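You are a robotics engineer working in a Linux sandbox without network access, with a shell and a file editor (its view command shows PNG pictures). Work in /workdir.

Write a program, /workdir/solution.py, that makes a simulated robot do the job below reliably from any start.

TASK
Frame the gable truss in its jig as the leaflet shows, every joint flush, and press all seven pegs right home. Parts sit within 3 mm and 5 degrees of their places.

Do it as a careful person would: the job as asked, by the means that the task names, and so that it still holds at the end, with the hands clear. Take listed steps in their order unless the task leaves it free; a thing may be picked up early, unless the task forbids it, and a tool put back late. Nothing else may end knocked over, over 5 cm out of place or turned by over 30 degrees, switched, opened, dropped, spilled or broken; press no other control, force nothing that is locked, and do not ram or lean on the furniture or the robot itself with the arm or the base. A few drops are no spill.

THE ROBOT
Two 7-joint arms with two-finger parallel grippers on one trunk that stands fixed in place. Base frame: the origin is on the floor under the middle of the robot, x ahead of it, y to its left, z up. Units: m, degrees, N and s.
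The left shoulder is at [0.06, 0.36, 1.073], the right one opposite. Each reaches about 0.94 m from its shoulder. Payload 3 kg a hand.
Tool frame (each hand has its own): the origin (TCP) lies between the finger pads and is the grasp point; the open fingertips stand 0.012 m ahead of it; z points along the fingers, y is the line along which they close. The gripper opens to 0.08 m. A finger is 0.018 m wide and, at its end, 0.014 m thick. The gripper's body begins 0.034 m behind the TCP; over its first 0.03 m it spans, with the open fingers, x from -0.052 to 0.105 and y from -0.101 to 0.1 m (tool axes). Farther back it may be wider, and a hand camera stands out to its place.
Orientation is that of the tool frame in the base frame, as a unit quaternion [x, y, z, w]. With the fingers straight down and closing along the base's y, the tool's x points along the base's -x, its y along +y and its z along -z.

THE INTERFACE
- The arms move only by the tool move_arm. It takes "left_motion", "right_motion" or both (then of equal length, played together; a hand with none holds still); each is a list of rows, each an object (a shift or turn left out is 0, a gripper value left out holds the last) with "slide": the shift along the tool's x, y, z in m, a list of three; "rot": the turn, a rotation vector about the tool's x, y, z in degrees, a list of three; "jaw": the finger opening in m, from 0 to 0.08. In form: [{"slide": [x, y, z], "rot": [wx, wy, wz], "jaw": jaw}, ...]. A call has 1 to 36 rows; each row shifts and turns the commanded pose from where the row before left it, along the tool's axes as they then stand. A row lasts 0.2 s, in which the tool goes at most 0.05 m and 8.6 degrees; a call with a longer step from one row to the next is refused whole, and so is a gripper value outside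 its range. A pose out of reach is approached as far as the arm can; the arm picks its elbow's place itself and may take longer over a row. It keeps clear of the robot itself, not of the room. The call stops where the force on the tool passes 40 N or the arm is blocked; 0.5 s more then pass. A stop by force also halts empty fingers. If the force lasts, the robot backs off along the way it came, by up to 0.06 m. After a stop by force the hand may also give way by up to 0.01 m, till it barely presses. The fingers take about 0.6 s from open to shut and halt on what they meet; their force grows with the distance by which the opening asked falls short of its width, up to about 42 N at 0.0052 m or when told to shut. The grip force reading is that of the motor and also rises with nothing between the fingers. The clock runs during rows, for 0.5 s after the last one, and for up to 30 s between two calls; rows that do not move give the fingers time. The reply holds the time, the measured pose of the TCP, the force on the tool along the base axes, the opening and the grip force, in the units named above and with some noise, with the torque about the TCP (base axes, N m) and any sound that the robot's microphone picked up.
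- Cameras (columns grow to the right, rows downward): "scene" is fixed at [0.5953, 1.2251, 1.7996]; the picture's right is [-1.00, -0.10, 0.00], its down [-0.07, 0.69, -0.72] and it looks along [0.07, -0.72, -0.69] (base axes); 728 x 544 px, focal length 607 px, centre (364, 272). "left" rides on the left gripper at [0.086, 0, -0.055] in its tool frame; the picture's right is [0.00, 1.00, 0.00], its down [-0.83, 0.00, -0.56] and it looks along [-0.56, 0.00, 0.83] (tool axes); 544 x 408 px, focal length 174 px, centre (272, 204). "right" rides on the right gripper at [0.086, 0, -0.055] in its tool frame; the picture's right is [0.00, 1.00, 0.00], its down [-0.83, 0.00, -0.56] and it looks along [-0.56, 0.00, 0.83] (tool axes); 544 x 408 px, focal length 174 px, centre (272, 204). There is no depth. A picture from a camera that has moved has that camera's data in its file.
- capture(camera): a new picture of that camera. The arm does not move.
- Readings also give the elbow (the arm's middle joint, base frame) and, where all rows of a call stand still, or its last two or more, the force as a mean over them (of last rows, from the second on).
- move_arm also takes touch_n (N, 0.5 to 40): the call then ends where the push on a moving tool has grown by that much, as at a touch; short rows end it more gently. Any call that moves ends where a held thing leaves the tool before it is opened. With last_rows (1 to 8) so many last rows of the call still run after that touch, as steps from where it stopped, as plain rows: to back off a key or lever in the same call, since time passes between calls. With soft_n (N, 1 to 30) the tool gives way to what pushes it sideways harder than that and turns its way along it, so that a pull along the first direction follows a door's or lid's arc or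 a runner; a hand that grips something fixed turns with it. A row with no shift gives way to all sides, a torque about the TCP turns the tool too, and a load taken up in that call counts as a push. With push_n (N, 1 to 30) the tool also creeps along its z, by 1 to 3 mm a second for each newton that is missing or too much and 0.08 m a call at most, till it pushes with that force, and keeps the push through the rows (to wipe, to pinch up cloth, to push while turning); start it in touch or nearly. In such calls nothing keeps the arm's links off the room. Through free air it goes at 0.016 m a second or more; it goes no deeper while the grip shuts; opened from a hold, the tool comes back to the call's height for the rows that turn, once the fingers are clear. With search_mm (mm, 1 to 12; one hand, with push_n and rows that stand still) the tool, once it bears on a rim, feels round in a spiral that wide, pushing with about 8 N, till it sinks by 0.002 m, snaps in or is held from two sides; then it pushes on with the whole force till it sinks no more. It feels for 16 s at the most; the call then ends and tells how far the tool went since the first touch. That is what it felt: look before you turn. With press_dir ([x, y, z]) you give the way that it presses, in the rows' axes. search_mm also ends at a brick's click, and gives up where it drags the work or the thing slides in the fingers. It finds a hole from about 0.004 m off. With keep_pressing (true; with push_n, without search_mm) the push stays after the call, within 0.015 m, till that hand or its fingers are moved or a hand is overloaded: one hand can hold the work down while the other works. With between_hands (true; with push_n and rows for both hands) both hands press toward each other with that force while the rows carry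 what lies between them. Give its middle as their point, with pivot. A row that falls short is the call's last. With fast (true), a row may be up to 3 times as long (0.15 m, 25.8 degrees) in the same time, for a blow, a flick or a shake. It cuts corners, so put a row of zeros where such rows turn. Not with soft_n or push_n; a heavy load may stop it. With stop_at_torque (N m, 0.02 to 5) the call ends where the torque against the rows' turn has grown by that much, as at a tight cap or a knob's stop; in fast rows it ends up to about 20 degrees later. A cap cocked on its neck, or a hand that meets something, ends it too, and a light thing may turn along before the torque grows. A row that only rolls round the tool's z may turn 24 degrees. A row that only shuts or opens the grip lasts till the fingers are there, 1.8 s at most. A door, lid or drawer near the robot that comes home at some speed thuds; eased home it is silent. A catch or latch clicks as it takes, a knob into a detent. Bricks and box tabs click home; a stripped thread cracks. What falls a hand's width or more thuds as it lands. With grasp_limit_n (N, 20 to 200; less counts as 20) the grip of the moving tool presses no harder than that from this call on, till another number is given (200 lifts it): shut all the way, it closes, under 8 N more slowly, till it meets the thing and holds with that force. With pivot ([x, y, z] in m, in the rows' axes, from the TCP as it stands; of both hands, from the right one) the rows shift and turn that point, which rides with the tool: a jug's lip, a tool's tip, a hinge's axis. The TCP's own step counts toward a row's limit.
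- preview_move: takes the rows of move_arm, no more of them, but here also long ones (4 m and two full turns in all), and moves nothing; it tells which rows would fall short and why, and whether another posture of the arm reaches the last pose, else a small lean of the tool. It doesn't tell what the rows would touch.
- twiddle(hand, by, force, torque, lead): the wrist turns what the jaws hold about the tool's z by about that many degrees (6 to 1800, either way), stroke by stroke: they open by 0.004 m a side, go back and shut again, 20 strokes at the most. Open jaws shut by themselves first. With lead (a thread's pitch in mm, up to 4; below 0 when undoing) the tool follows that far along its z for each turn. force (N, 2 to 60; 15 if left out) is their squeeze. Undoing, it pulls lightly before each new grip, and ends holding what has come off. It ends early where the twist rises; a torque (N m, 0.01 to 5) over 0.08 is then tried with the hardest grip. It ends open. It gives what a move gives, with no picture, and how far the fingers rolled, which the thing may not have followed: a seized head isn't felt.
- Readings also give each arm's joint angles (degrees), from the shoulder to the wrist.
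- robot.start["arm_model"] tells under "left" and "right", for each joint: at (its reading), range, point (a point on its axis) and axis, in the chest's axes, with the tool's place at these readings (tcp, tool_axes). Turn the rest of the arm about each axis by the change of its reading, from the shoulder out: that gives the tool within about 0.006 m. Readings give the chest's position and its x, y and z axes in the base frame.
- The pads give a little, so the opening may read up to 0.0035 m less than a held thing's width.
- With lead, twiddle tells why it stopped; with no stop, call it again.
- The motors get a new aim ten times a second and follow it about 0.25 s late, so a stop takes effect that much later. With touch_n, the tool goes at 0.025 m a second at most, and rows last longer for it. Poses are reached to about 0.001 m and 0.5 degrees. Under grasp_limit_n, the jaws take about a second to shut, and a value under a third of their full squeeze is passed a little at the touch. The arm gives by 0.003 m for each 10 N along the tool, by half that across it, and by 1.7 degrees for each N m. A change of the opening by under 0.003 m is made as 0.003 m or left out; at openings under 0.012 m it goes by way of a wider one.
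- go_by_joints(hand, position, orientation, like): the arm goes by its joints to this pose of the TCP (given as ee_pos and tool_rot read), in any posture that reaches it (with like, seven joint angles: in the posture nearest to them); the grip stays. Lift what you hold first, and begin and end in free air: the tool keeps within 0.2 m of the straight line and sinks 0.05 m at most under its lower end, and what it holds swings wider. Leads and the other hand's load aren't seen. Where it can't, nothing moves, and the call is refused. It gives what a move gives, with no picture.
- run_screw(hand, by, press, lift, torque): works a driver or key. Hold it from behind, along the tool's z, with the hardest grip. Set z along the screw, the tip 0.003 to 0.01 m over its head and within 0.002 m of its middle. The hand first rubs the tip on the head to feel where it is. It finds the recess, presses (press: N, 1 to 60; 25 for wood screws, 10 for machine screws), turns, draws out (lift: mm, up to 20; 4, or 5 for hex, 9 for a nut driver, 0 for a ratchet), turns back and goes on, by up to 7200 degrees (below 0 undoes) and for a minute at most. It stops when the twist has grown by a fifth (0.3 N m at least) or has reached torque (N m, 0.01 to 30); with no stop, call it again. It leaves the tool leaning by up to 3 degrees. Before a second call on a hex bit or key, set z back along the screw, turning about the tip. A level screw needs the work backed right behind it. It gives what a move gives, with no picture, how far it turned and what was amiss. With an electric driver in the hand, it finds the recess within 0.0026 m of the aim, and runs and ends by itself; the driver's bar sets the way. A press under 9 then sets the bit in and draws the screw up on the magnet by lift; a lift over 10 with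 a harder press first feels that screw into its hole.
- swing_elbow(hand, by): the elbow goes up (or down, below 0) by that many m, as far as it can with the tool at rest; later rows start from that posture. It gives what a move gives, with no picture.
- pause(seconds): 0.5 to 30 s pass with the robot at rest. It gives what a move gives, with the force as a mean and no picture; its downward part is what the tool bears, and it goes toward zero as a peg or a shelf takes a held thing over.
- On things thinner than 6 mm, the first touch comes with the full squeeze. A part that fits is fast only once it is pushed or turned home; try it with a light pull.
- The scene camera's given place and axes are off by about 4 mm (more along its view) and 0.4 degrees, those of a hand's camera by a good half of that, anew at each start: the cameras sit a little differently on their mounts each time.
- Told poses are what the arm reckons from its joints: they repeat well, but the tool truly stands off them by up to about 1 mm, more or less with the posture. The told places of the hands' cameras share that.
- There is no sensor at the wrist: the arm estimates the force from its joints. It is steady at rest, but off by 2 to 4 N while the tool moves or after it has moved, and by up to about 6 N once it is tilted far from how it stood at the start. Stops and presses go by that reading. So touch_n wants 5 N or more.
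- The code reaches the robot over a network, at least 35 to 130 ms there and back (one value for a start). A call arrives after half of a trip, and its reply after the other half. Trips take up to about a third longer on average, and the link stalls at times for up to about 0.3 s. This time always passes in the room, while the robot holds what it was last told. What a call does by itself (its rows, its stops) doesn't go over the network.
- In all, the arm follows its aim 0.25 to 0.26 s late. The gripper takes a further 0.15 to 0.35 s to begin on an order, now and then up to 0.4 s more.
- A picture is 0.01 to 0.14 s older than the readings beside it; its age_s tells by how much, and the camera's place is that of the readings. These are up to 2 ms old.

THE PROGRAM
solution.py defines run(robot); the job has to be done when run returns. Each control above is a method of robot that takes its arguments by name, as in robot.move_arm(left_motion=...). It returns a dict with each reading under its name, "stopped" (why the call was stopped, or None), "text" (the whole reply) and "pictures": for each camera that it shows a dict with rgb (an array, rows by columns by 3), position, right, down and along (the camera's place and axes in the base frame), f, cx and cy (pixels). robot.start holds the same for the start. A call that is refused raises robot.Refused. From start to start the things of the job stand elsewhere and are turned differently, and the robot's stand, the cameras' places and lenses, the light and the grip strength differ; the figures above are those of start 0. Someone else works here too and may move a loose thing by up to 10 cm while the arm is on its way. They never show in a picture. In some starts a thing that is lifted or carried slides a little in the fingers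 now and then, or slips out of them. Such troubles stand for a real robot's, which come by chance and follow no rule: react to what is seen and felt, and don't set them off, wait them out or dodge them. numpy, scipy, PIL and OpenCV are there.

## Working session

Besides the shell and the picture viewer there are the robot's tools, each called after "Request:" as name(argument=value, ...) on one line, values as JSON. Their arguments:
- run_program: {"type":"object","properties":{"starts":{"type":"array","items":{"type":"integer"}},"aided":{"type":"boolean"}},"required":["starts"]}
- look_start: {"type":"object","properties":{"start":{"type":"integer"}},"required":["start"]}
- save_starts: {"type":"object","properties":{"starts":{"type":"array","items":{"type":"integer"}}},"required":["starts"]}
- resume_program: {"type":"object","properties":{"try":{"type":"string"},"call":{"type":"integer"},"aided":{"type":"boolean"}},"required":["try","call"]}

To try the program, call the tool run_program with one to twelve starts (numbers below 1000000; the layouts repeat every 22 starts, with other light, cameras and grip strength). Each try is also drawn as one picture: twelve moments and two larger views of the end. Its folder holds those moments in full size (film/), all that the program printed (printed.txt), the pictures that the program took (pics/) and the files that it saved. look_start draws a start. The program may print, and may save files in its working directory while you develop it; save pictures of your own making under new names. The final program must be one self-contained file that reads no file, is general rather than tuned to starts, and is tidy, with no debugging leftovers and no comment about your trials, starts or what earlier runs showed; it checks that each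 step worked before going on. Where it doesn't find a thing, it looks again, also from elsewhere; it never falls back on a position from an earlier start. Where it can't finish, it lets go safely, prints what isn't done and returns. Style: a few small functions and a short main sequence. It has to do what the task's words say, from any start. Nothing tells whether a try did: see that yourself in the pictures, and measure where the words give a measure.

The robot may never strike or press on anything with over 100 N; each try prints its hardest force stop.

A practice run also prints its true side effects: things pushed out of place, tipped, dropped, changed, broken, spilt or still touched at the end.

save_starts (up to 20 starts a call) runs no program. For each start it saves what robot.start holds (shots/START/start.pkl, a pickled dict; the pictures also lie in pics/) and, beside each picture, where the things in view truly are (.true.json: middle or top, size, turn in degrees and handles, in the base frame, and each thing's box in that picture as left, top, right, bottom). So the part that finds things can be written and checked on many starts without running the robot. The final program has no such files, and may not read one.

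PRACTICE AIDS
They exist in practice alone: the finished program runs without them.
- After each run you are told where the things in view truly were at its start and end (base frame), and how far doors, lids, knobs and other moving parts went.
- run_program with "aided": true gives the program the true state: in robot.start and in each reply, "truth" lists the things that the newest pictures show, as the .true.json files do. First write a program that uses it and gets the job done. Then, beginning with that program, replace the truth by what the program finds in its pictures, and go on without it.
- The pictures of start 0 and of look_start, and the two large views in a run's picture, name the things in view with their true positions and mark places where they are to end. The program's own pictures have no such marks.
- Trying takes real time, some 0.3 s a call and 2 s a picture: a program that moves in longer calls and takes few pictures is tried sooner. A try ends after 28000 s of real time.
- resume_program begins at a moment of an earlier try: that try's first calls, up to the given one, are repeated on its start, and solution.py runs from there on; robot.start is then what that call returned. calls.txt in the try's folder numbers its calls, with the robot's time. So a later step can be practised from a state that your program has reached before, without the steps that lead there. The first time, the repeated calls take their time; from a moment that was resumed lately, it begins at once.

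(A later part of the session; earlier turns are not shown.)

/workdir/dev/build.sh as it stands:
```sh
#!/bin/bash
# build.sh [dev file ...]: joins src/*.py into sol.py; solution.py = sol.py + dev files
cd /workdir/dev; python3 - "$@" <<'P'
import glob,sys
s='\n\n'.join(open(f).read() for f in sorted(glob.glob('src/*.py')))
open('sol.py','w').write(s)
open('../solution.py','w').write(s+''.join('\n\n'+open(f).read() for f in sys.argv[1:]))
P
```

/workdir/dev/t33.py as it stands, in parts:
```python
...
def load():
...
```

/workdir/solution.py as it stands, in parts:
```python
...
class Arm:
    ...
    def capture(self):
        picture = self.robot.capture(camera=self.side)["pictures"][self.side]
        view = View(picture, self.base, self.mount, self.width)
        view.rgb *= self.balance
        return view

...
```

View /workdir/runs/037_start55/film.png

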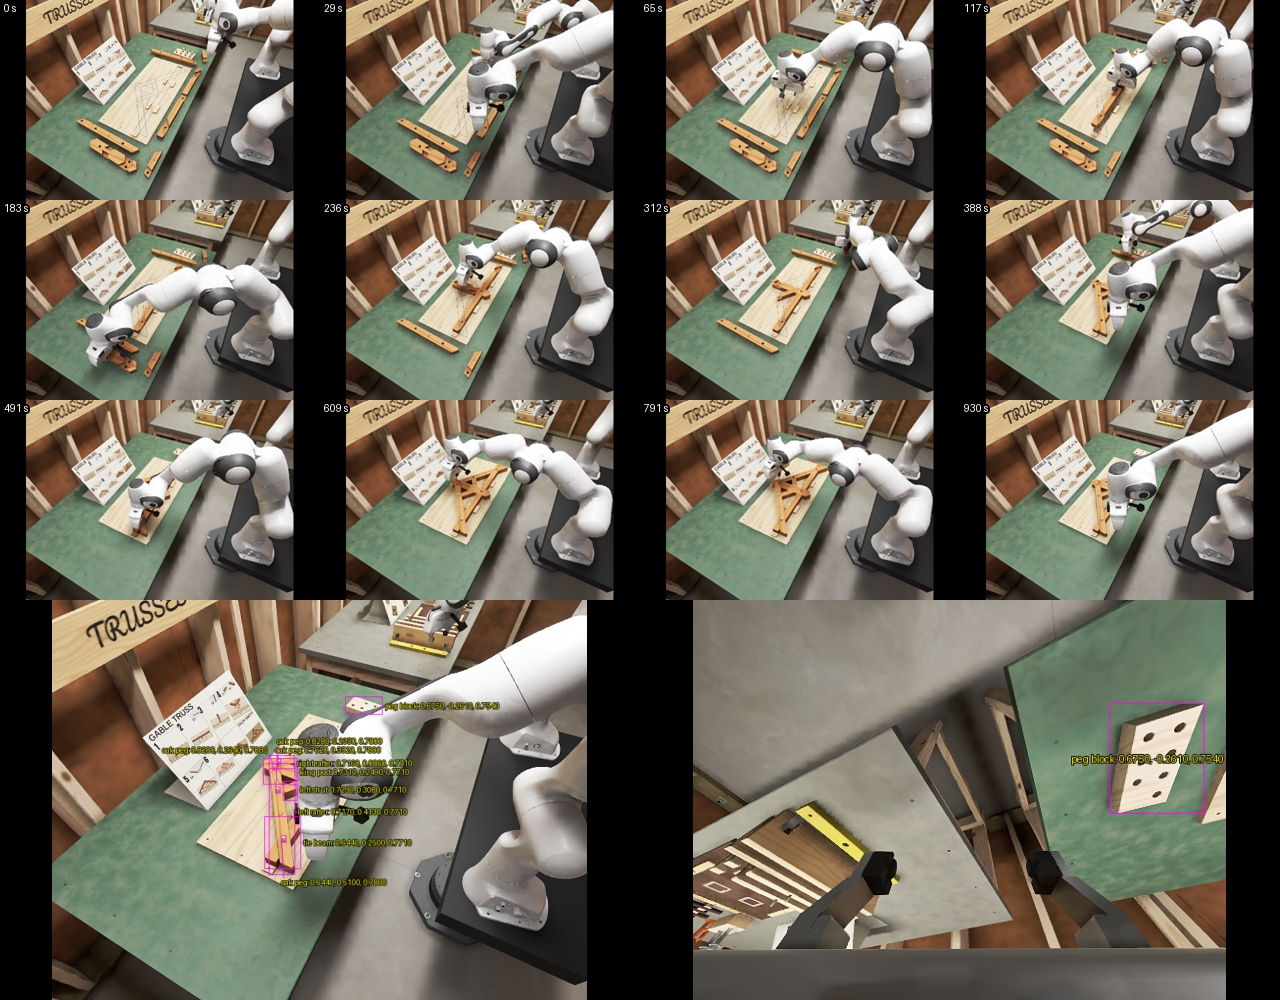

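```bash
cd /workdir && cp solution.py dev/final_037.py && cmp solution.py runs/037_start55/solution.py && cat > dev/check_end.py <<'E'
def run(robot):
    seen = {}
    def note(reply):
        t = reply.get("truth")
        items = []
        def walk(o):
            if isinstance(o, dict):
                if "middle" in o: items.append(o)
                else:
                    for v in o.values(): walk(v)
            elif isinstance(o, (list, tuple)):
                for v in o: walk(v)
        walk(t)
        for it in items:
            seen[(it.get("name"), tuple(round(v, 2) for v in it["middle"][:2]))] = it["middle"]
    note(robot.capture(camera="scene"))
    y = [m for (n, _), m in seen.items() if n == "tie beam"][0][1]
    robot.go_by_joints(hand="left", position=[0.7, y - 0.05, 1.05], orientation=[0, 1, 0, 0])
    note(robot.capture(camera="left"))
    pegs = sorted((m for (n, _), m in seen.items() if n == "oak peg"), key=lambda m: m[1])
    print(len(pegs), "pegs, z:", [m[2] for m in pegs])
E
cp dev/check_end.py solution.py; head -c 600 shots/0/pics/*scene.true.json 2>/dev/null || ls shots/0 shots/0/pics; for s in 51 55 56 58 62 63; do tail -1 runs/037_start$s/calls.txt; done
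```

```text
{"time_s": 0.0, "things": [{"name": "tie beam", "centre": [0.536, 0.153, 0.759], "size": [0.67, 0.038, 0.038], "yaw": -87.0, "tilt": 0, "foot_top_z": [0.74, 0.778], "box": [419, 190, 444, 396]}, {"name": "king post", "centre": [0.744, 0.661, 0.759], "size": [0.312, 0.057, 0.038], "yaw": -178.0, "tilt": 0, "foot_top_z": [0.74, 0.778], "box": [229, 433, 395, 479]}, {"name": "left strut", "centre": [0.518, 0.59, 0.759], "size": [0.148, 0.032, 0.038], "yaw": -91.0, "tilt": 0, "foot_top_z": [0.74, 0.778], "box": [422, 398, 443, 475]}, {"name": "right strut", "centre": [0.585, -0.326, 0.759], "size"483 1041.1 s move_arm
431 930.4 s move_arm
422 878.7 s move_arm
544 1123.6 s move_arm
566 1148.1 s move_arm
491 1017.2 s move_arm
```

```bash
cd /workdir && cmp dev/final_037.py runs/037_start55/solution.py && echo "backup ok" && sed -i 's/"middle"/"centre"/g' dev/check_end.py && cp dev/check_end.py solution.py && cat solution.py
```

```text
backup ok
def run(robot):
    seen = {}
    def note(reply):
        t = reply.get("truth")
        items = []
        def walk(o):
            if isinstance(o, dict):
                if "centre" in o: items.append(o)
                else:
                    for v in o.values(): walk(v)
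            elif isinstance(o, (list, tuple)):
                for v in o: walk(v)
        walk(t)
        for it in items:
            seen[(it.get("name"), tuple(round(v, 2) for v in it["centre"][:2]))] = it["centre"]
    note(robot.capture(camera="scene"))
    y = [m for (n, _), m in seen.items() if n == "tie beam"][0][1]
    robot.go_by_joints(hand="left", position=[0.7, y - 0.05, 1.05], orientation=[0, 1, 0, 0])
    note(robot.capture(camera="left"))
    pegs = sorted((m for (n, _), m in seen.items() if n == "oak peg"), key=lambda m: m[1])
    print(len(pegs), "pegs, z:", [m[2] for m in pegs])
```

Request:
resume_program(try="037_start55", call=431, aided=true)

```text
start 55: the program ran to its end; ended at 932 s after 3 calls; force stops 0; side effects: none; picture: runs/038_start55/film.png
truly, at the start (base frame, m): tie beam middle [0.497, 0.216, 0.759], turned -91.0 degrees; king post middle [0.68, 0.756, 0.759], turned 177.0 degrees; left strut middle [0.468, 0.694, 0.759], turned -91.0 degrees; right strut middle [0.507, -0.307, 0.759], turned 115.0 degrees; left rafter middle [0.786, 0.678, 0.759], turned -2.0 degrees; right rafter middle [0.743, -0.173, 0.759], turned 0.0 degrees; oak peg middle [0.613, -0.235, 0.775], turned -95.0 degrees; oak peg middle [0.655, -0.238, 0.775], turned -95.0 degrees; oak peg middle [0.698, -0.241, 0.775], turned -95.0 degrees; oak peg middle [0.741, -0.245, 0.775], turned -95.0 degrees; oak peg middle [0.609, -0.276, 0.775], turned -95.0 degrees; oak peg middle [0.652, -0.28, 0.775], turned -95.0 degrees; oak peg middle [0.695, -0.283, 0.775], turned -95.0 degrees; peg block middle [0.675, -0.261, 0.754], turned -95.0 degrees
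truly, at the end (base frame, m): tie beam middle [0.644, 0.25, 0.771], turned -90.0 degrees; king post middle [0.731, 0.249, 0.771], turned 0.0 degrees; left strut middle [0.729, 0.308, 0.771], turned -127.0 degrees; right strut middle [0.729, 0.191, 0.771], turned -53.0 degrees; left rafter middle [0.717, 0.413, 0.771], turned -53.0 degrees; right rafter middle [0.716, 0.086, 0.771], turned -127.0 degrees; oak peg middle [0.762, 0.352, 0.78], turned -8.0 degrees; oak peg middle [0.644, 0.249, 0.78], turned -146.0 degrees; oak peg middle [0.762, 0.147, 0.78], turned -164.0 degrees; oak peg middle [0.644, -0.01, 0.78], turned -76.0 degrees; oak peg middle [0.644, 0.51, 0.78], turned 34.0 degrees; oak peg middle [0.828, 0.264, 0.78], turned -37.0 degrees; oak peg middle [0.828, 0.235, 0.78], turned -70.0 degrees; peg block middle [0.675, -0.261, 0.754], turned -95.0 degrees; truss leaflet middle [1.053, 0.293, 0.873], turned -89.0 degrees
7 pegs, z: [0.78, 0.78, 0.78, 0.78, 0.78, 0.78, 0.78]
```

Request:
resume_program(try="037_start51", call=483, aided=true)

```text
start 51: the program ran to its end; ended at 1044 s after 3 calls; force stops 0; side effects: none; picture: runs/039_start51/film.png
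truly, at the start (base frame, m): tie beam middle [0.541, 0.12, 0.759], turned -87.0 degrees; king post middle [0.827, 0.728, 0.759], turned -150.0 degrees; left strut middle [0.609, 0.617, 0.759], turned -100.0 degrees; right strut middle [0.652, -0.459, 0.759], turned 168.0 degrees; left rafter middle [0.904, 0.558, 0.759], turned -6.0 degrees; right rafter middle [0.764, -0.258, 0.759], turned -1.0 degrees; oak peg middle [0.57, -0.33, 0.775], turned -92.0 degrees; oak peg middle [0.613, -0.331, 0.775], turned -92.0 degrees; oak peg middle [0.656, -0.333, 0.775], turned -92.0 degrees; oak peg middle [0.699, -0.335, 0.775], turned -92.0 degrees; oak peg middle [0.569, -0.372, 0.775], turned -92.0 degrees; oak peg middle [0.612, -0.373, 0.775], turned -92.0 degrees; oak peg middle [0.655, -0.375, 0.775], turned -92.0 degrees; peg block middle [0.634, -0.353, 0.754], turned -92.0 degrees
truly, at the end (base frame, m): tie beam middle [0.694, 0.15, 0.771], turned -90.0 degrees; king post middle [0.78, 0.15, 0.771], turned 0.0 degrees; left strut middle [0.779, 0.209, 0.771], turned -127.0 degrees; right strut middle [0.778, 0.091, 0.771], turned -53.0 degrees; left rafter middle [0.766, 0.314, 0.771], turned -53.0 degrees; right rafter middle [0.766, -0.014, 0.771], turned -127.0 degrees; oak peg middle [0.812, 0.253, 0.78], turned -115.0 degrees; oak peg middle [0.694, 0.15, 0.78], turned -156.0 degrees; oak peg middle [0.811, 0.047, 0.78], turned -161.0 degrees; oak peg middle [0.693, -0.11, 0.78], turned -71.0 degrees; oak peg middle [0.694, 0.41, 0.78], turned -32.0 degrees; oak peg middle [0.877, 0.165, 0.78], turned -41.0 degrees; oak peg middle [0.877, 0.135, 0.78], turned -6.0 degrees; peg block middle [0.634, -0.353, 0.754], turned -92.0 degrees
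7 pegs, z: [0.78, 0.78, 0.78, 0.78, 0.78, 0.78, 0.78]
```

Request:
resume_program(try="037_start56", call=422, aided=true)

```text
start 56: the program ran to its end; ended at 881 s after 3 calls; force stops 0; side effects: none; picture: runs/040_start56/film.png
truly, at the start (base frame, m): tie beam middle [0.492, 0.312, 0.759], turned -93.0 degrees; king post middle [0.725, 0.897, 0.759], turned -10.0 degrees; left strut middle [0.482, 0.824, 0.759], turned -82.0 degrees; right strut middle [0.538, -0.197, 0.759], turned 60.0 degrees; left rafter middle [0.794, 0.784, 0.759], turned -4.0 degrees; right rafter middle [0.746, -0.072, 0.759], turned -1.0 degrees; oak peg middle [0.678, -0.182, 0.775], turned -76.0 degrees; oak peg middle [0.719, -0.171, 0.775], turned -76.0 degrees; oak peg middle [0.761, -0.161, 0.775], turned -76.0 degrees; oak peg middle [0.803, -0.15, 0.775], turned -76.0 degrees; oak peg middle [0.688, -0.222, 0.775], turned -76.0 degrees; oak peg middle [0.73, -0.212, 0.775], turned -76.0 degrees; oak peg middle [0.771, -0.201, 0.775], turned -76.0 degrees; peg block middle [0.745, -0.186, 0.754], turned -76.0 degrees
truly, at the end (base frame, m): tie beam middle [0.644, 0.35, 0.771], turned -90.0 degrees; king post middle [0.731, 0.349, 0.771], turned 0.0 degrees; left strut middle [0.728, 0.408, 0.771], turned -127.0 degrees; right strut middle [0.729, 0.291, 0.771], turned -54.0 degrees; left rafter middle [0.716, 0.513, 0.771], turned -53.0 degrees; right rafter middle [0.716, 0.186, 0.771], turned -127.0 degrees; oak peg middle [0.644, 0.61, 0.78], turned 50.0 degrees; oak peg middle [0.828, 0.364, 0.78], turned 12.0 degrees; oak peg middle [0.761, 0.247, 0.78], turned -48.0 degrees; oak peg middle [0.644, 0.09, 0.78], turned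 -56.0 degrees; oak peg middle [0.762, 0.452, 0.78], turned -93.0 degrees; oak peg middle [0.644, 0.35, 0.78], turned -11.0 degrees; oak peg middle [0.828, 0.334, 0.78], turned -21.0 degrees; truss leaflet middle [1.019, 0.41, 0.873], turned -89.0 degrees
7 pegs, z: [0.78, 0.78, 0.78, 0.78, 0.78, 0.78, 0.78]
```

Request:
resume_program(try="037_start58", call=544, aided=true)

```text
start 58: the program ran to its end; ended at 1126 s after 3 calls; force stops 0; side effects: none; picture: runs/041_start58/film.png
truly, at the start (base frame, m): tie beam middle [0.486, 0.169, 0.759], turned -92.0 degrees; king post middle [0.717, 0.698, 0.759], turned 176.0 degrees; left strut middle [0.485, 0.646, 0.759], turned -96.0 degrees; right strut middle [0.538, -0.347, 0.759], turned -127.0 degrees; left rafter middle [0.804, 0.612, 0.759], turned -3.0 degrees; right rafter middle [0.789, -0.21, 0.759], turned 2.0 degrees; oak peg middle [0.711, -0.29, 0.775], turned -104.0 degrees; oak peg middle [0.752, -0.3, 0.775], turned -104.0 degrees; oak peg middle [0.794, -0.311, 0.775], turned -104.0 degrees; oak peg middle [0.836, -0.321, 0.775], turned -104.0 degrees; oak peg middle [0.7, -0.331, 0.775], turned -104.0 degrees; oak peg middle [0.742, -0.341, 0.775], turned -104.0 degrees; oak peg middle [0.784, -0.352, 0.775], turned -104.0 degrees; peg block middle [0.768, -0.326, 0.754], turned -104.0 degrees
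truly, at the end (base frame, m): tie beam middle [0.644, 0.199, 0.771], turned -90.0 degrees; king post middle [0.731, 0.2, 0.771], turned 0.0 degrees; left strut middle [0.729, 0.259, 0.771], turned -127.0 degrees; right strut middle [0.729, 0.141, 0.771], turned -53.0 degrees; left rafter middle [0.716, 0.363, 0.771], turned -53.0 degrees; right rafter middle [0.717, 0.036, 0.771], turned -127.0 degrees; oak peg middle [0.762, 0.303, 0.78], turned -54.0 degrees; oak peg middle [0.644, 0.199, 0.78], turned -16.0 degrees; oak peg middle [0.762, 0.097, 0.78], turned -27.0 degrees; oak peg middle [0.644, -0.061, 0.78], turned -83.0 degrees; oak peg middle [0.644, 0.459, 0.78], turned -27.0 degrees; oak peg middle [0.827, 0.215, 0.78], turned -48.0 degrees; oak peg middle [0.827, 0.185, 0.78], turned -123.0 degrees; peg block middle [0.768, -0.326, 0.754], turned -104.0 degrees
7 pegs, z: [0.78, 0.78, 0.78, 0.78, 0.78, 0.78, 0.78]
```

Request:
resume_program(try="037_start62", call=566, aided=true)

```text
start 62: the program ran to its end; ended at 1151 s after 3 calls; force stops 1, the hardest at 40 N; side effects: none; picture: runs/042_start62/film.png
truly, at the start (base frame, m): tie beam middle [0.489, 0.437, 0.759], turned -88.0 degrees; king post middle [0.791, 0.874, 0.759], turned -2.0 degrees; left strut middle [0.541, 0.933, 0.759], turned -107.0 degrees; right strut middle [0.499, -0.215, 0.759], turned 82.0 degrees; left rafter middle [0.815, 0.769, 0.759], turned -10.0 degrees; right rafter middle [0.725, -0.078, 0.759], turned -5.0 degrees; oak peg middle [0.592, -0.182, 0.775], turned -85.0 degrees; oak peg middle [0.635, -0.178, 0.775], turned -85.0 degrees; oak peg middle [0.678, -0.175, 0.775], turned -85.0 degrees; oak peg middle [0.72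, -0.171, 0.775], turned -85.0 degrees; oak peg middle [0.596, -0.224, 0.775], turned -85.0 degrees; oak peg middle [0.639, -0.22, 0.775], turned -85.0 degrees; oak peg middle [0.681, -0.216, 0.775], turned -85.0 degrees; peg block middle [0.658, -0.197, 0.754], turned -85.0 degrees
truly, at the end (base frame, m): tie beam middle [0.644, 0.35, 0.771], turned -90.0 degrees; king post middle [0.731, 0.35, 0.771], turned 0.0 degrees; left strut middle [0.729, 0.409, 0.771], turned -127.0 degrees; right strut middle [0.729, 0.291, 0.771], turned -53.0 degrees; left rafter middle [0.717, 0.514, 0.771], turned -53.0 degrees; right rafter middle [0.717, 0.186, 0.771], turned -127.0 degrees; oak peg middle [0.762, 0.453, 0.78], turned -41.0 degrees; oak peg middle [0.644, 0.35, 0.78], turned -38.0 degrees; oak peg middle [0.762, 0.248, 0.78], turned -38.0 degrees; oak peg middle [0.644, 0.09, 0.78], turned -63.0 degrees; oak peg middle [0.644, 0.61, 0.78], turned -12.0 degrees; oak peg middle [0.828, 0.365, 0.78], turned -45.0 degrees; oak peg middle [0.828, 0.335, 0.78], turned 34.0 degrees; truss leaflet middle [1.067, 0.387, 0.873], turned -79.0 degrees
7 pegs, z: [0.78, 0.78, 0.78, 0.78, 0.78, 0.78, 0.78]
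```

Request:
resume_program(try="037_start63", call=491, aided=true)

```text
start 63: the program ran to its end; ended at 1020 s after 3 calls; force stops 0; side effects: none; picture: runs/043_start63/film.png
truly, at the start (base frame, m): tie beam middle [0.494, 0.178, 0.759], turned -90.0 degrees; king post middle [0.719, 0.737, 0.759], turned 169.0 degrees; left strut middle [0.479, 0.635, 0.759], turned -93.0 degrees; right strut middle [0.482, -0.334, 0.759], turned -76.0 degrees; left rafter middle [0.748, 0.612, 0.759], turned -6.0 degrees; right rafter middle [0.776, -0.282, 0.759], turned 3.0 degrees; oak peg middle [0.705, -0.366, 0.775], turned -124.0 degrees; oak peg middle [0.741, -0.39, 0.775], turned -124.0 degrees; oak peg middle [0.776, -0.414, 0.775], turned -124.0 degrees; oak peg middle [0.812, -0.438, 0.775], turned -124.0 degrees; oak peg middle [0.681, -0.401, 0.775], turned -124.0 degrees; oak peg middle [0.717, -0.425, 0.775], turned -124.0 degrees; oak peg middle [0.753, -0.449, 0.775], turned -124.0 degrees; peg block middle [0.747, -0.42, 0.754], turned -124.0 degrees
truly, at the end (base frame, m): tie beam middle [0.644, 0.15, 0.771], turned -90.0 degrees; king post middle [0.731, 0.149, 0.771], turned 0.0 degrees; left strut middle [0.729, 0.208, 0.771], turned -127.0 degrees; right strut middle [0.729, 0.091, 0.771], turned -53.0 degrees; left rafter middle [0.716, 0.313, 0.771], turned -53.0 degrees; right rafter middle [0.716, -0.014, 0.771], turned -127.0 degrees; oak peg middle [0.762, 0.252, 0.78], turned -68.0 degrees; oak peg middle [0.644, 0.15, 0.78], turned -82.0 degrees; oak peg middle [0.762, 0.047, 0.78], turned -125.0 degrees; oak peg middle [0.644, -0.11, 0.78], turned -93.0 degrees; oak peg middle [0.644,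 0.41, 0.78], turned -49.0 degrees; oak peg middle [0.828, 0.164, 0.78], turned -56.0 degrees; oak peg middle [0.827, 0.135, 0.78], turned -58.0 degrees; peg block middle [0.747, -0.42, 0.754], turned -124.0 degrees; truss leaflet middle [1.073, 0.168, 0.873], turned -85.0 degrees
7 pegs, z: [0.78, 0.78, 0.78, 0.78, 0.78, 0.78, 0.78]
```

```bash
cd /workdir && cp dev/final_037.py solution.py && cmp solution.py runs/037_start63/solution.py && echo restored; cat runs/037_start60/pics/$(ls runs/037_start60/pics | grep json | sed -n 30p); echo; cat runs/037_start52/calls.txt | awk '{print $4,$5,$6,$7,$8,$9}' | sort | uniq -c
cat > dev/ev.py <<'E'
import glob, json, sys, os, numpy as np
sys.path.insert(0,'/workdir/dev')
import final_037 as S
for d in sorted(glob.glob('/workdir/runs/037_*')):
    out=[]
    for f in sorted(glob.glob(d+'/pics/*.json')):
        j=json.load(open(f))
        if 'scene' in f: continue
        c=j.get('camera',j)
        if isinstance(c,str): c=j
        try:
            P=np.eye(4); P[:3,:3]=np.transpose([c['right'],c['down'],c['along']]); P[:3,3]=c['position']
        except Exception as e:
            print(j); raise
        T=P@np.linalg.inv(S.CAMERA)
        out.append((os.path.basename(f)[:-5], T[:3,3]-[0,0,0.752]))
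    # groups of views at the search heights
    ev=[]; i=0
    while i<len(out):
        h=out[i][1][2]; k=i
        while k<len(out) and abs(out[k][1][2]-h)<0.004: k+=1
        if k-i>=3 and i>18:
            ev.append('%s x%d h=%.2f (%.2f,%.2f)'%(out[i][0],k-i,h,*out[i][1][:2]))
        i=k
    print(d[-7:], len(out), ev)
E
python3 dev/ev.py
```

```text
restored
{"position": [0.6532, 0.2014, 0.8853], "right": [0.0016, 1.0, -0.0028], "down": [0.8285, 0.0003, 0.56], "along": [0.56, -0.0033, -0.8285], "f": 173.8, "cx": 272.0, "cy": 204.0, "age_s": 0.049}
     97 capture     
      6 go_by_joints     
    414 move_arm     
start51 88 ['076_left x4 h=0.18 (0.65,0.08)', '085_left x3 h=0.16 (0.75,-0.00)', '260_left x3 h=0.16 (0.75,-0.00)']
start52 99 ['124_right x4 h=0.18 (0.49,-0.38)', '155_left x5 h=0.08 (0.76,0.57)', '187_left x3 h=0.16 (0.69,-0.00)', '210_right x7 h=0.08 (0.77,-0.26)', '252_left x3 h=0.16 (0.69,-0.00)', '290_left x3 h=0.16 (0.69,-0.00)']
start53 85 ['208_left x3 h=0.16 (0.69,0.15)']
start54 87 ['148_right x4 h=0.18 (0.45,-0.17)', '232_left x3 h=0.16 (0.69,0.05)', '296_right x4 h=0.12 (0.67,-0.21)']
start55 81 ['074_left x4 h=0.18 (0.59,0.18)', '083_left x3 h=0.16 (0.70,0.10)', '219_left x3 h=0.16 (0.69,0.10)', '309_left x4 h=0.12 (0.83,0.27)']
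start56 76 ['198_left x3 h=0.16 (0.69,0.20)']
start57 77 ['204_left x3 h=0.16 (0.74,-0.00)']
start58 94 ['163_left x3 h=0.08 (0.79,0.61)', '186_left x3 h=0.16 (0.69,0.05)', '209_right x7 h=0.09 (0.72,0.03)', '241_left x3 h=0.16 (0.69,0.05)', '351_right x3 h=0.13 (0.64,-0.06)', '500_left x4 h=0.12 (0.81,0.19)']
start60 107 ['079_left x3 h=0.16 (0.69,0.05)', '132_left x4 h=0.18 (0.48,0.66)', '170_right x4 h=0.18 (0.52,-0.17)', '206_right x4 h=0.18 (0.52,-0.07)', '242_right x4 h=0.18 (0.52,-0.17)', '356_left x3 h=0.16 (0.69,0.05)']
start61 73 ['079_left x3 h=0.16 (0.69,0.10)', '230_left x3 h=0.16 (0.69,0.10)', '333_right x5 h=0.13 (0.64,0.25)']
start62 101 ['229_left x9 h=0.09 (0.72,0.18)', '264_left x3 h=0.16 (0.69,0.20)', '271_left x4 h=0.08 (0.72,0.18)', '294_left x3 h=0.16 (0.69,0.20)', '465_left x4 h=0.12 (0.83,0.33)', '527_left x4 h=0.12 (0.83,0.34)']
start63 92 ['068_right x4 h=0.07 (0.64,0.15)', '093_left x3 h=0.16 (0.70,-0.00)', '135_left x3 h=0.08 (0.48,0.64)', '158_left x3 h=0.16 (0.70,0.00)', '219_right x4 h=0.08 (0.78,-0.28)', '438_right x3 h=0.13 (0.64,-0.11)']
```

```bash
cd /workdir && cat > dev/ev2.py <<'E'
import glob, sys, os, cv2, numpy as np
def sheet(evs, out):
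    rows=[]
    for s,n in evs:
        fs=[f for f in sorted(glob.glob('/workdir/runs/037_start%d/pics/*.png'%s))]
        i=[k for k,f in enumerate(fs) if os.path.basename(f).startswith('%03d'%n)][0]
        r=[]
        for f in fs[i-2:i+2]:
            im=cv2.resize(cv2.imread(f)[:340],(408,255))
            cv2.putText(im,'%d %s'%(s,os.path.basename(f)[:-4]),(4,16),0,0.55,(0,0,255),2); r.append(im)
        rows.append(np.hstack(r))
    cv2.imwrite(out,np.vstack(rows))
sheet([(51,76),(52,124),(54,148),(55,74)],'/tmp/e1.png')
sheet([(60,132),(60,170),(60,206),(60,242)],'/tmp/e2.png')
sheet([(54,296),(55,309),(58,500),(62,465),(62,527)],'/tmp/e3.png')
E
python3 dev/ev2.py
```

```text
(no output)
```

View /tmp/e1.png

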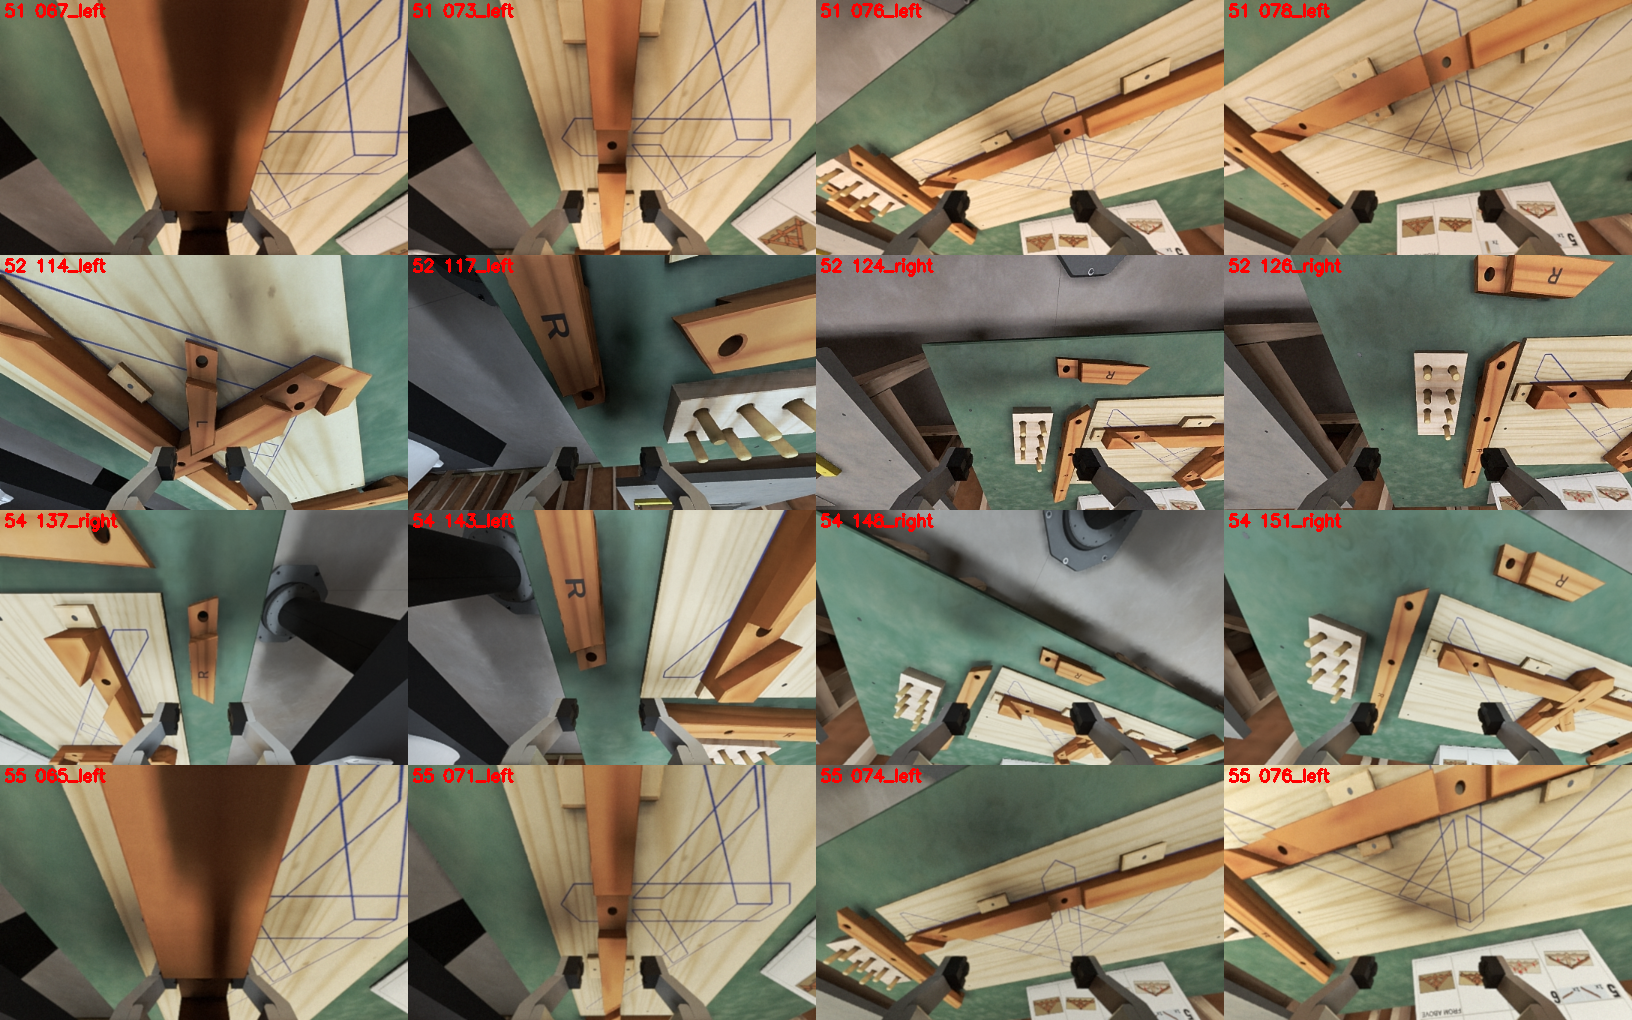

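View /tmp/e2.png

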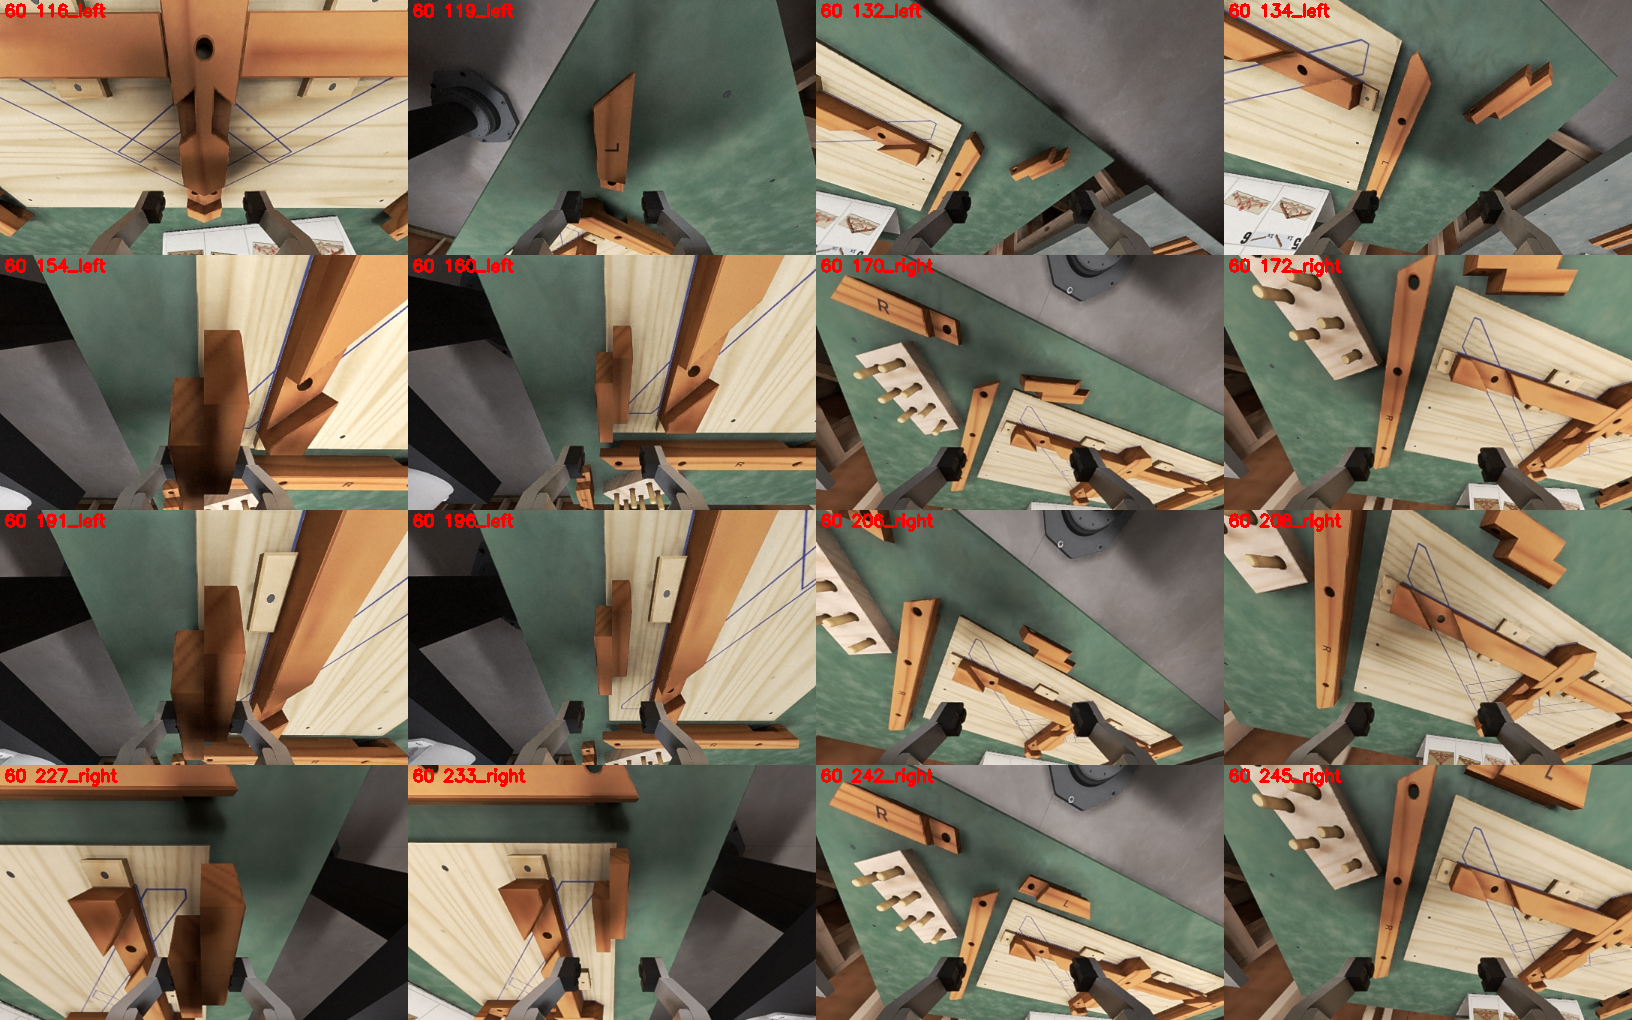

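View /tmp/e3.png

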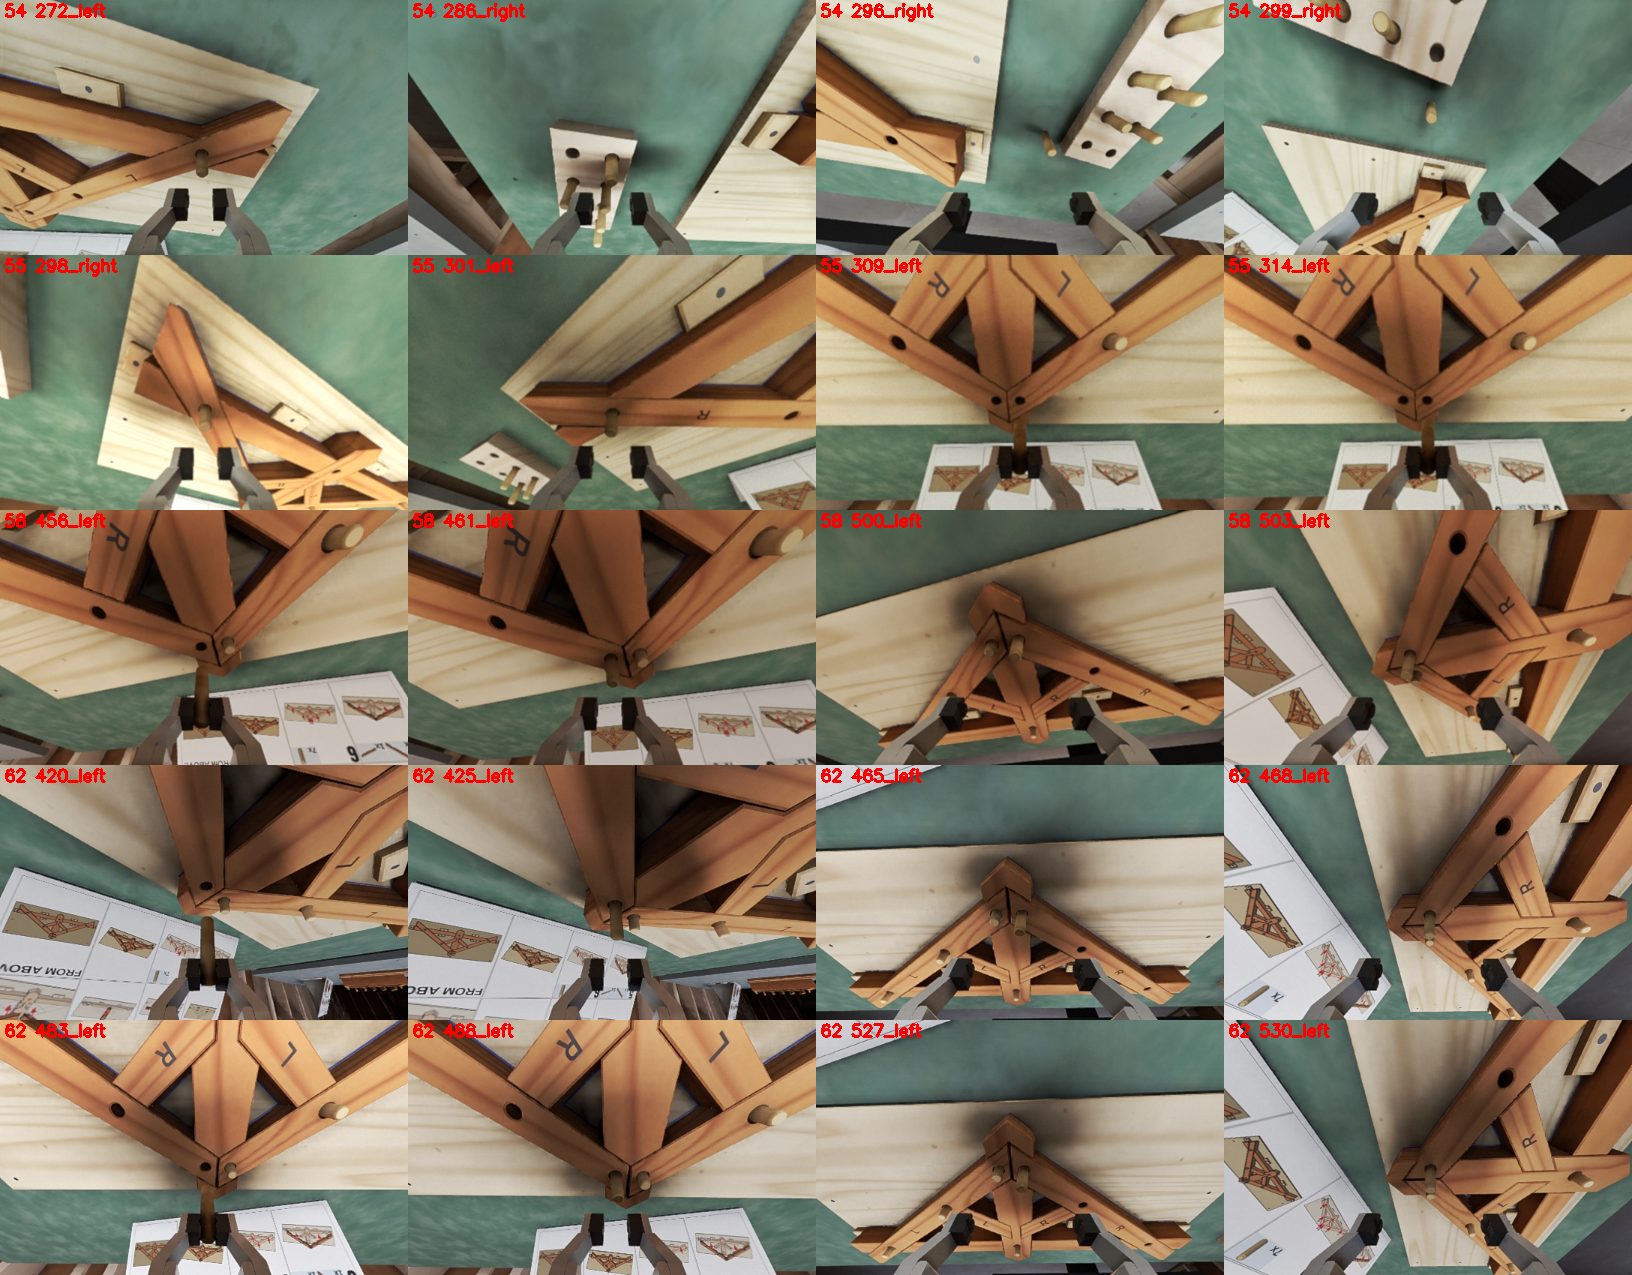

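```bash
cd /workdir/dev && cat dbg.py && cat sl.py && cat mkres.py && ./build.sh dbg.py && cmp sol.py final_037.py && echo "src == final"
```

```text
import pickle as _pk, sys as _sys, time as _time
np.set_printoptions(precision=1, suppress=True, linewidth=200)
_LOG=open('log.txt','w'); _JL=open('joints.txt','w'); _N=[0]; _FITS=[]; _VIEWS={}
def _log(*a): print(*a,file=_LOG,flush=True)
def _ps(T,C=HOME): return '%s %s'%((T@C)[:3,3]*1000,np.array2string(turn_of(T),precision=2))
class _Robot:
    def __init__(s,r): s.r=r; s.start=r.start; s.Refused=r.Refused
    def __getattr__(s,n):
        def call(**k):
            out=getattr(s.r,n)(**k); _N[0]+=1
            if n=='capture': out['pictures'][k['camera']]['id']=_N[0]
            if 'truth' in out: _Robot.truth=out['truth']
            return out
        return call
_vi=View.__init__
def _vinit(s,picture,base=HOME,mount=HOME,jaw=None):
    _vi(s,picture,base,mount,jaw); s.id=picture.get('id',-len(_VIEWS)-1); _VIEWS[s.id]=({k:v for k,v in picture.items() if k!='rgb'},jaw)
View.__init__=_vinit
_fit=fit
def fit(shape,guess,views,slack,reach,others=()):
    p,sh=_fit(shape,guess,views,slack,reach,others); who=_sys._getframe(1).f_code.co_name
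    nm=lambda s:'hole' if s is PEG_HOLE else getattr(s,'name',type(s).__name__)
    if not (who if who[0]!='<' else _sys._getframe(2).f_code.co_name).startswith(('<','find','best_fit','restock')):
        _FITS.append((nm(shape),guess,[(v.id,v.pose) for v in views],slack,reach,[(nm(o),q) for o,q in others],p))
        d=inv(guess@shape.centre)@p@shape.centre
        if who!='look' or sh<.6: _log('   fit#%d'%(len(_FITS)-1),who,nm(shape),[v.id for v in views],'%.2f'%sh,'d',_ps(d),'' if shape is JIG else 'at %s %s'%(((p@shape.centre)-shape.centre)[:3,3]*1000,np.array2string(turn_of(p),precision=2)))
    return p,sh
def _who():
    f=_sys._getframe(2)
    while f.f_code.co_name in ('move','nudge','set_jaw'): f=f.f_back
    return f.f_code.co_name
_send=Arm.send
_KEYS=('time','left_','right_','chest','left joints','right joints')
def _asend(s,rows,**o):
    r=_send(s,rows,**o); e=(s.told()-s.aim)[:3,3]*1000
    extra=[l for l in s.reading['text'].split('\n') if not l.startswith(_KEYS)]
    _log(_N[0],s.side[0],_who(),s.tool[:3,3]*1000,'w%.1f'%(s.width*1000),'F',s.reading[s.side+'_wrist_force'],{k:v for k,v in o.items() if k!='press_dir'} or '',('LAG %s %s'%(e,s.reading[s.side+'_joint angles'])) if norm(e)>2.5 else '',(r or '').replace('the force on the tool ','').split(';')[0].split('(the')[0].replace('stopped in','STOP'),[x for x in extra if not (r and r in x) and 'stops so far' not in x] or '')
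    print(_N[0],s.side[0],_who(),np.int32(s.told()[:3,3]*1000),np.int32(s.reading[s.side+'_joint angles']),file=_JL,flush=True)
    _snap(Bench.me)
    return r
Arm.send=_asend
def _trace(name,show):
    f=globals().get(name)
    if f is None: return
    def g(*a,**k):
        out=f(*a,**k); _log('>>',name,show(a,out)); _snap(Bench.me); return out
    globals()[name]=g
def _gs(t,g):
    g=inv(t.centre)@g; return '%s lean %d y%+d'%(g[:3,3]*1000,round(-np.degrees(np.arcsin(np.clip(g[2,0],-1,1)))),round(g[1,1]))
_trace('search',lambda a,o:(a[0].name,[v.id for v in a[1]],round(float(o[1]),2),o[0] is not None and _ps(o[0],a[0].centre)))
_trace('plan_carry',lambda a,o:o and (a[1].name,o.arm.side,_gs(a[1],o.grip),_ps(o.goal),o.lifted))
_trace('frame_truss',lambda a,o:str(np.array([offset(t,a[0].poses[t]) for t in TIMBERS]).ravel()*1000))
_trace('press_peg',lambda a,o:(a[2]*1000,o))
_trace('tip_over',lambda a,o:(a[1].name,a[2].side))
_rs=Bench.restock
def _restock(s,v): _rs(s,v); _log('>> restock',[round(float(_fit(PEGS[0],s.poses[RACK]@frame(x),v,(1,1,.5,1,1,.01),3,[(RACK,s.poses[RACK])])[1]),2) for x in RACK.slots])
Bench.restock=_restock
_ALL=TIMBERS+PEGS+[RACK]
_SNAP={}
def _snap(b):
    _SNAP[_N[0]]=([{k:getattr(a,k) for k in ('base','mount','shift','twist','aim','jaw','balance')} for a in b.arms],{_ALL.index(t):p for t,p in b.poses.items()},[_ALL.index(t) for t in b.racked])
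_bi=Bench.__init__
def _binit(s,r): _bi(s,r); Bench.me=s
Bench.__init__=_binit
_run=run
def run(robot):
    t=_time.time()
    try: _run(_Robot(robot))
    finally:
        _pk.dump((_FITS,_VIEWS,[(a.base,a.mount,a.balance) for a in Bench.me.arms],_SNAP),open('fits.pkl','wb')); print('real s',int(_time.time()-t))
# sl.py RUN from to: short log
import sys,glob,re
r=sys.argv[1].split('.'); d=glob.glob('/workdir/runs/%03d_start%s'%(int(r[0]),(r+['*'])[1]))[0]; a,b=map(int,sys.argv[2:4]); call=0; full=len(sys.argv)>4
for l in open(d+'/log.txt'):
    n=re.match(r'\d+',l)
    if n: call=int(n[0])
    if not a<=call<=b or 'look Jig' in l: continue
    if n and not full and not re.search('touch_n|STOP|heard',l): continue
    l=re.sub(r'LAG (\[.*?\]) \[.*?\]',r'L\1',l); l=re.sub(r"<genexpr> |\((left|right) hand\): |changed by as much as was asked|{'touch_n': \d+}|'|refit |lift_and_|row \d+",'',l)
    l=re.sub(r' +',' ',l).replace('[ ','[').replace(' ]',']').replace('[0. 0. 0.] [0. 0. 0.]','H').replace('. ',' ').replace('.]',']').replace('-0 ','0 ').replace(',','')
    l=re.sub(r'(left|right|king|tie) (strut|rafter|post|beam)',lambda m:(m[1][0]+m[2][0]).upper(),l)
    if 'fit#' in l and not full: l=re.sub(r'(d \[.*?\]) \[.*?\]',r'\1',l)
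    print(l.strip()[:170])
# mkres.py run call : writes res.py that restores the program's state at that call
import sys,pickle,glob,base64
a=sys.argv[1].split('.'); d=glob.glob('/workdir/runs/%03d_start%s'%(int(a[0]),(a+['*'])[1]))[0]; n=int(sys.argv[2])
S=pickle.load(open(d+'/fits.pkl','rb'))[3]; k=max(i for i in S if i<=n); print(d,k); last={}
for i in sorted(S):
    if i<=n: last.update(S[i][1])
open('res.py','w').write(f'''import base64 as _b64
_STATE=_pk.loads(_b64.b64decode({base64.b64encode(pickle.dumps(S[k]+(last,)))!r}))
def measure_bench(bench):
    _N[0]={n}
    for a,d in zip(bench.arms,_STATE[0]): a.__dict__.update(d)
    if 'left_ee_pos' not in bench.robot.start:
        for a in bench.arms: a.send([{{}}])
    bench.poses={{_ALL[n]:p for n,p in _STATE[1].items()}}; bench.racked=[_ALL[n] for n in _STATE[2]]
    for t in TIMBERS:
        if t not in bench.poses: bench.poses[t]=_STATE[3][_ALL.index(t)]; bench.seek(t)
_dp=drive_peg
def drive_peg(b,p,h):
    if p not in b.poses: b.seek(p)
    if norm(b.poses[p]-frame(h))>1e-6: _dp(b,p,h)
''')
src == final
```

```bash
cd /workdir; tail -3 solution.py | cut -c1-100; ls runs | tail -3
```

```text
    try: _run(_Robot(robot))
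    finally:
        _pk.dump((_FITS,_VIEWS,[(a.base,a.mount,a.balance) for a in Bench.me.arms],_SNAP),open('fits
041_start58
042_start62
043_start63
```

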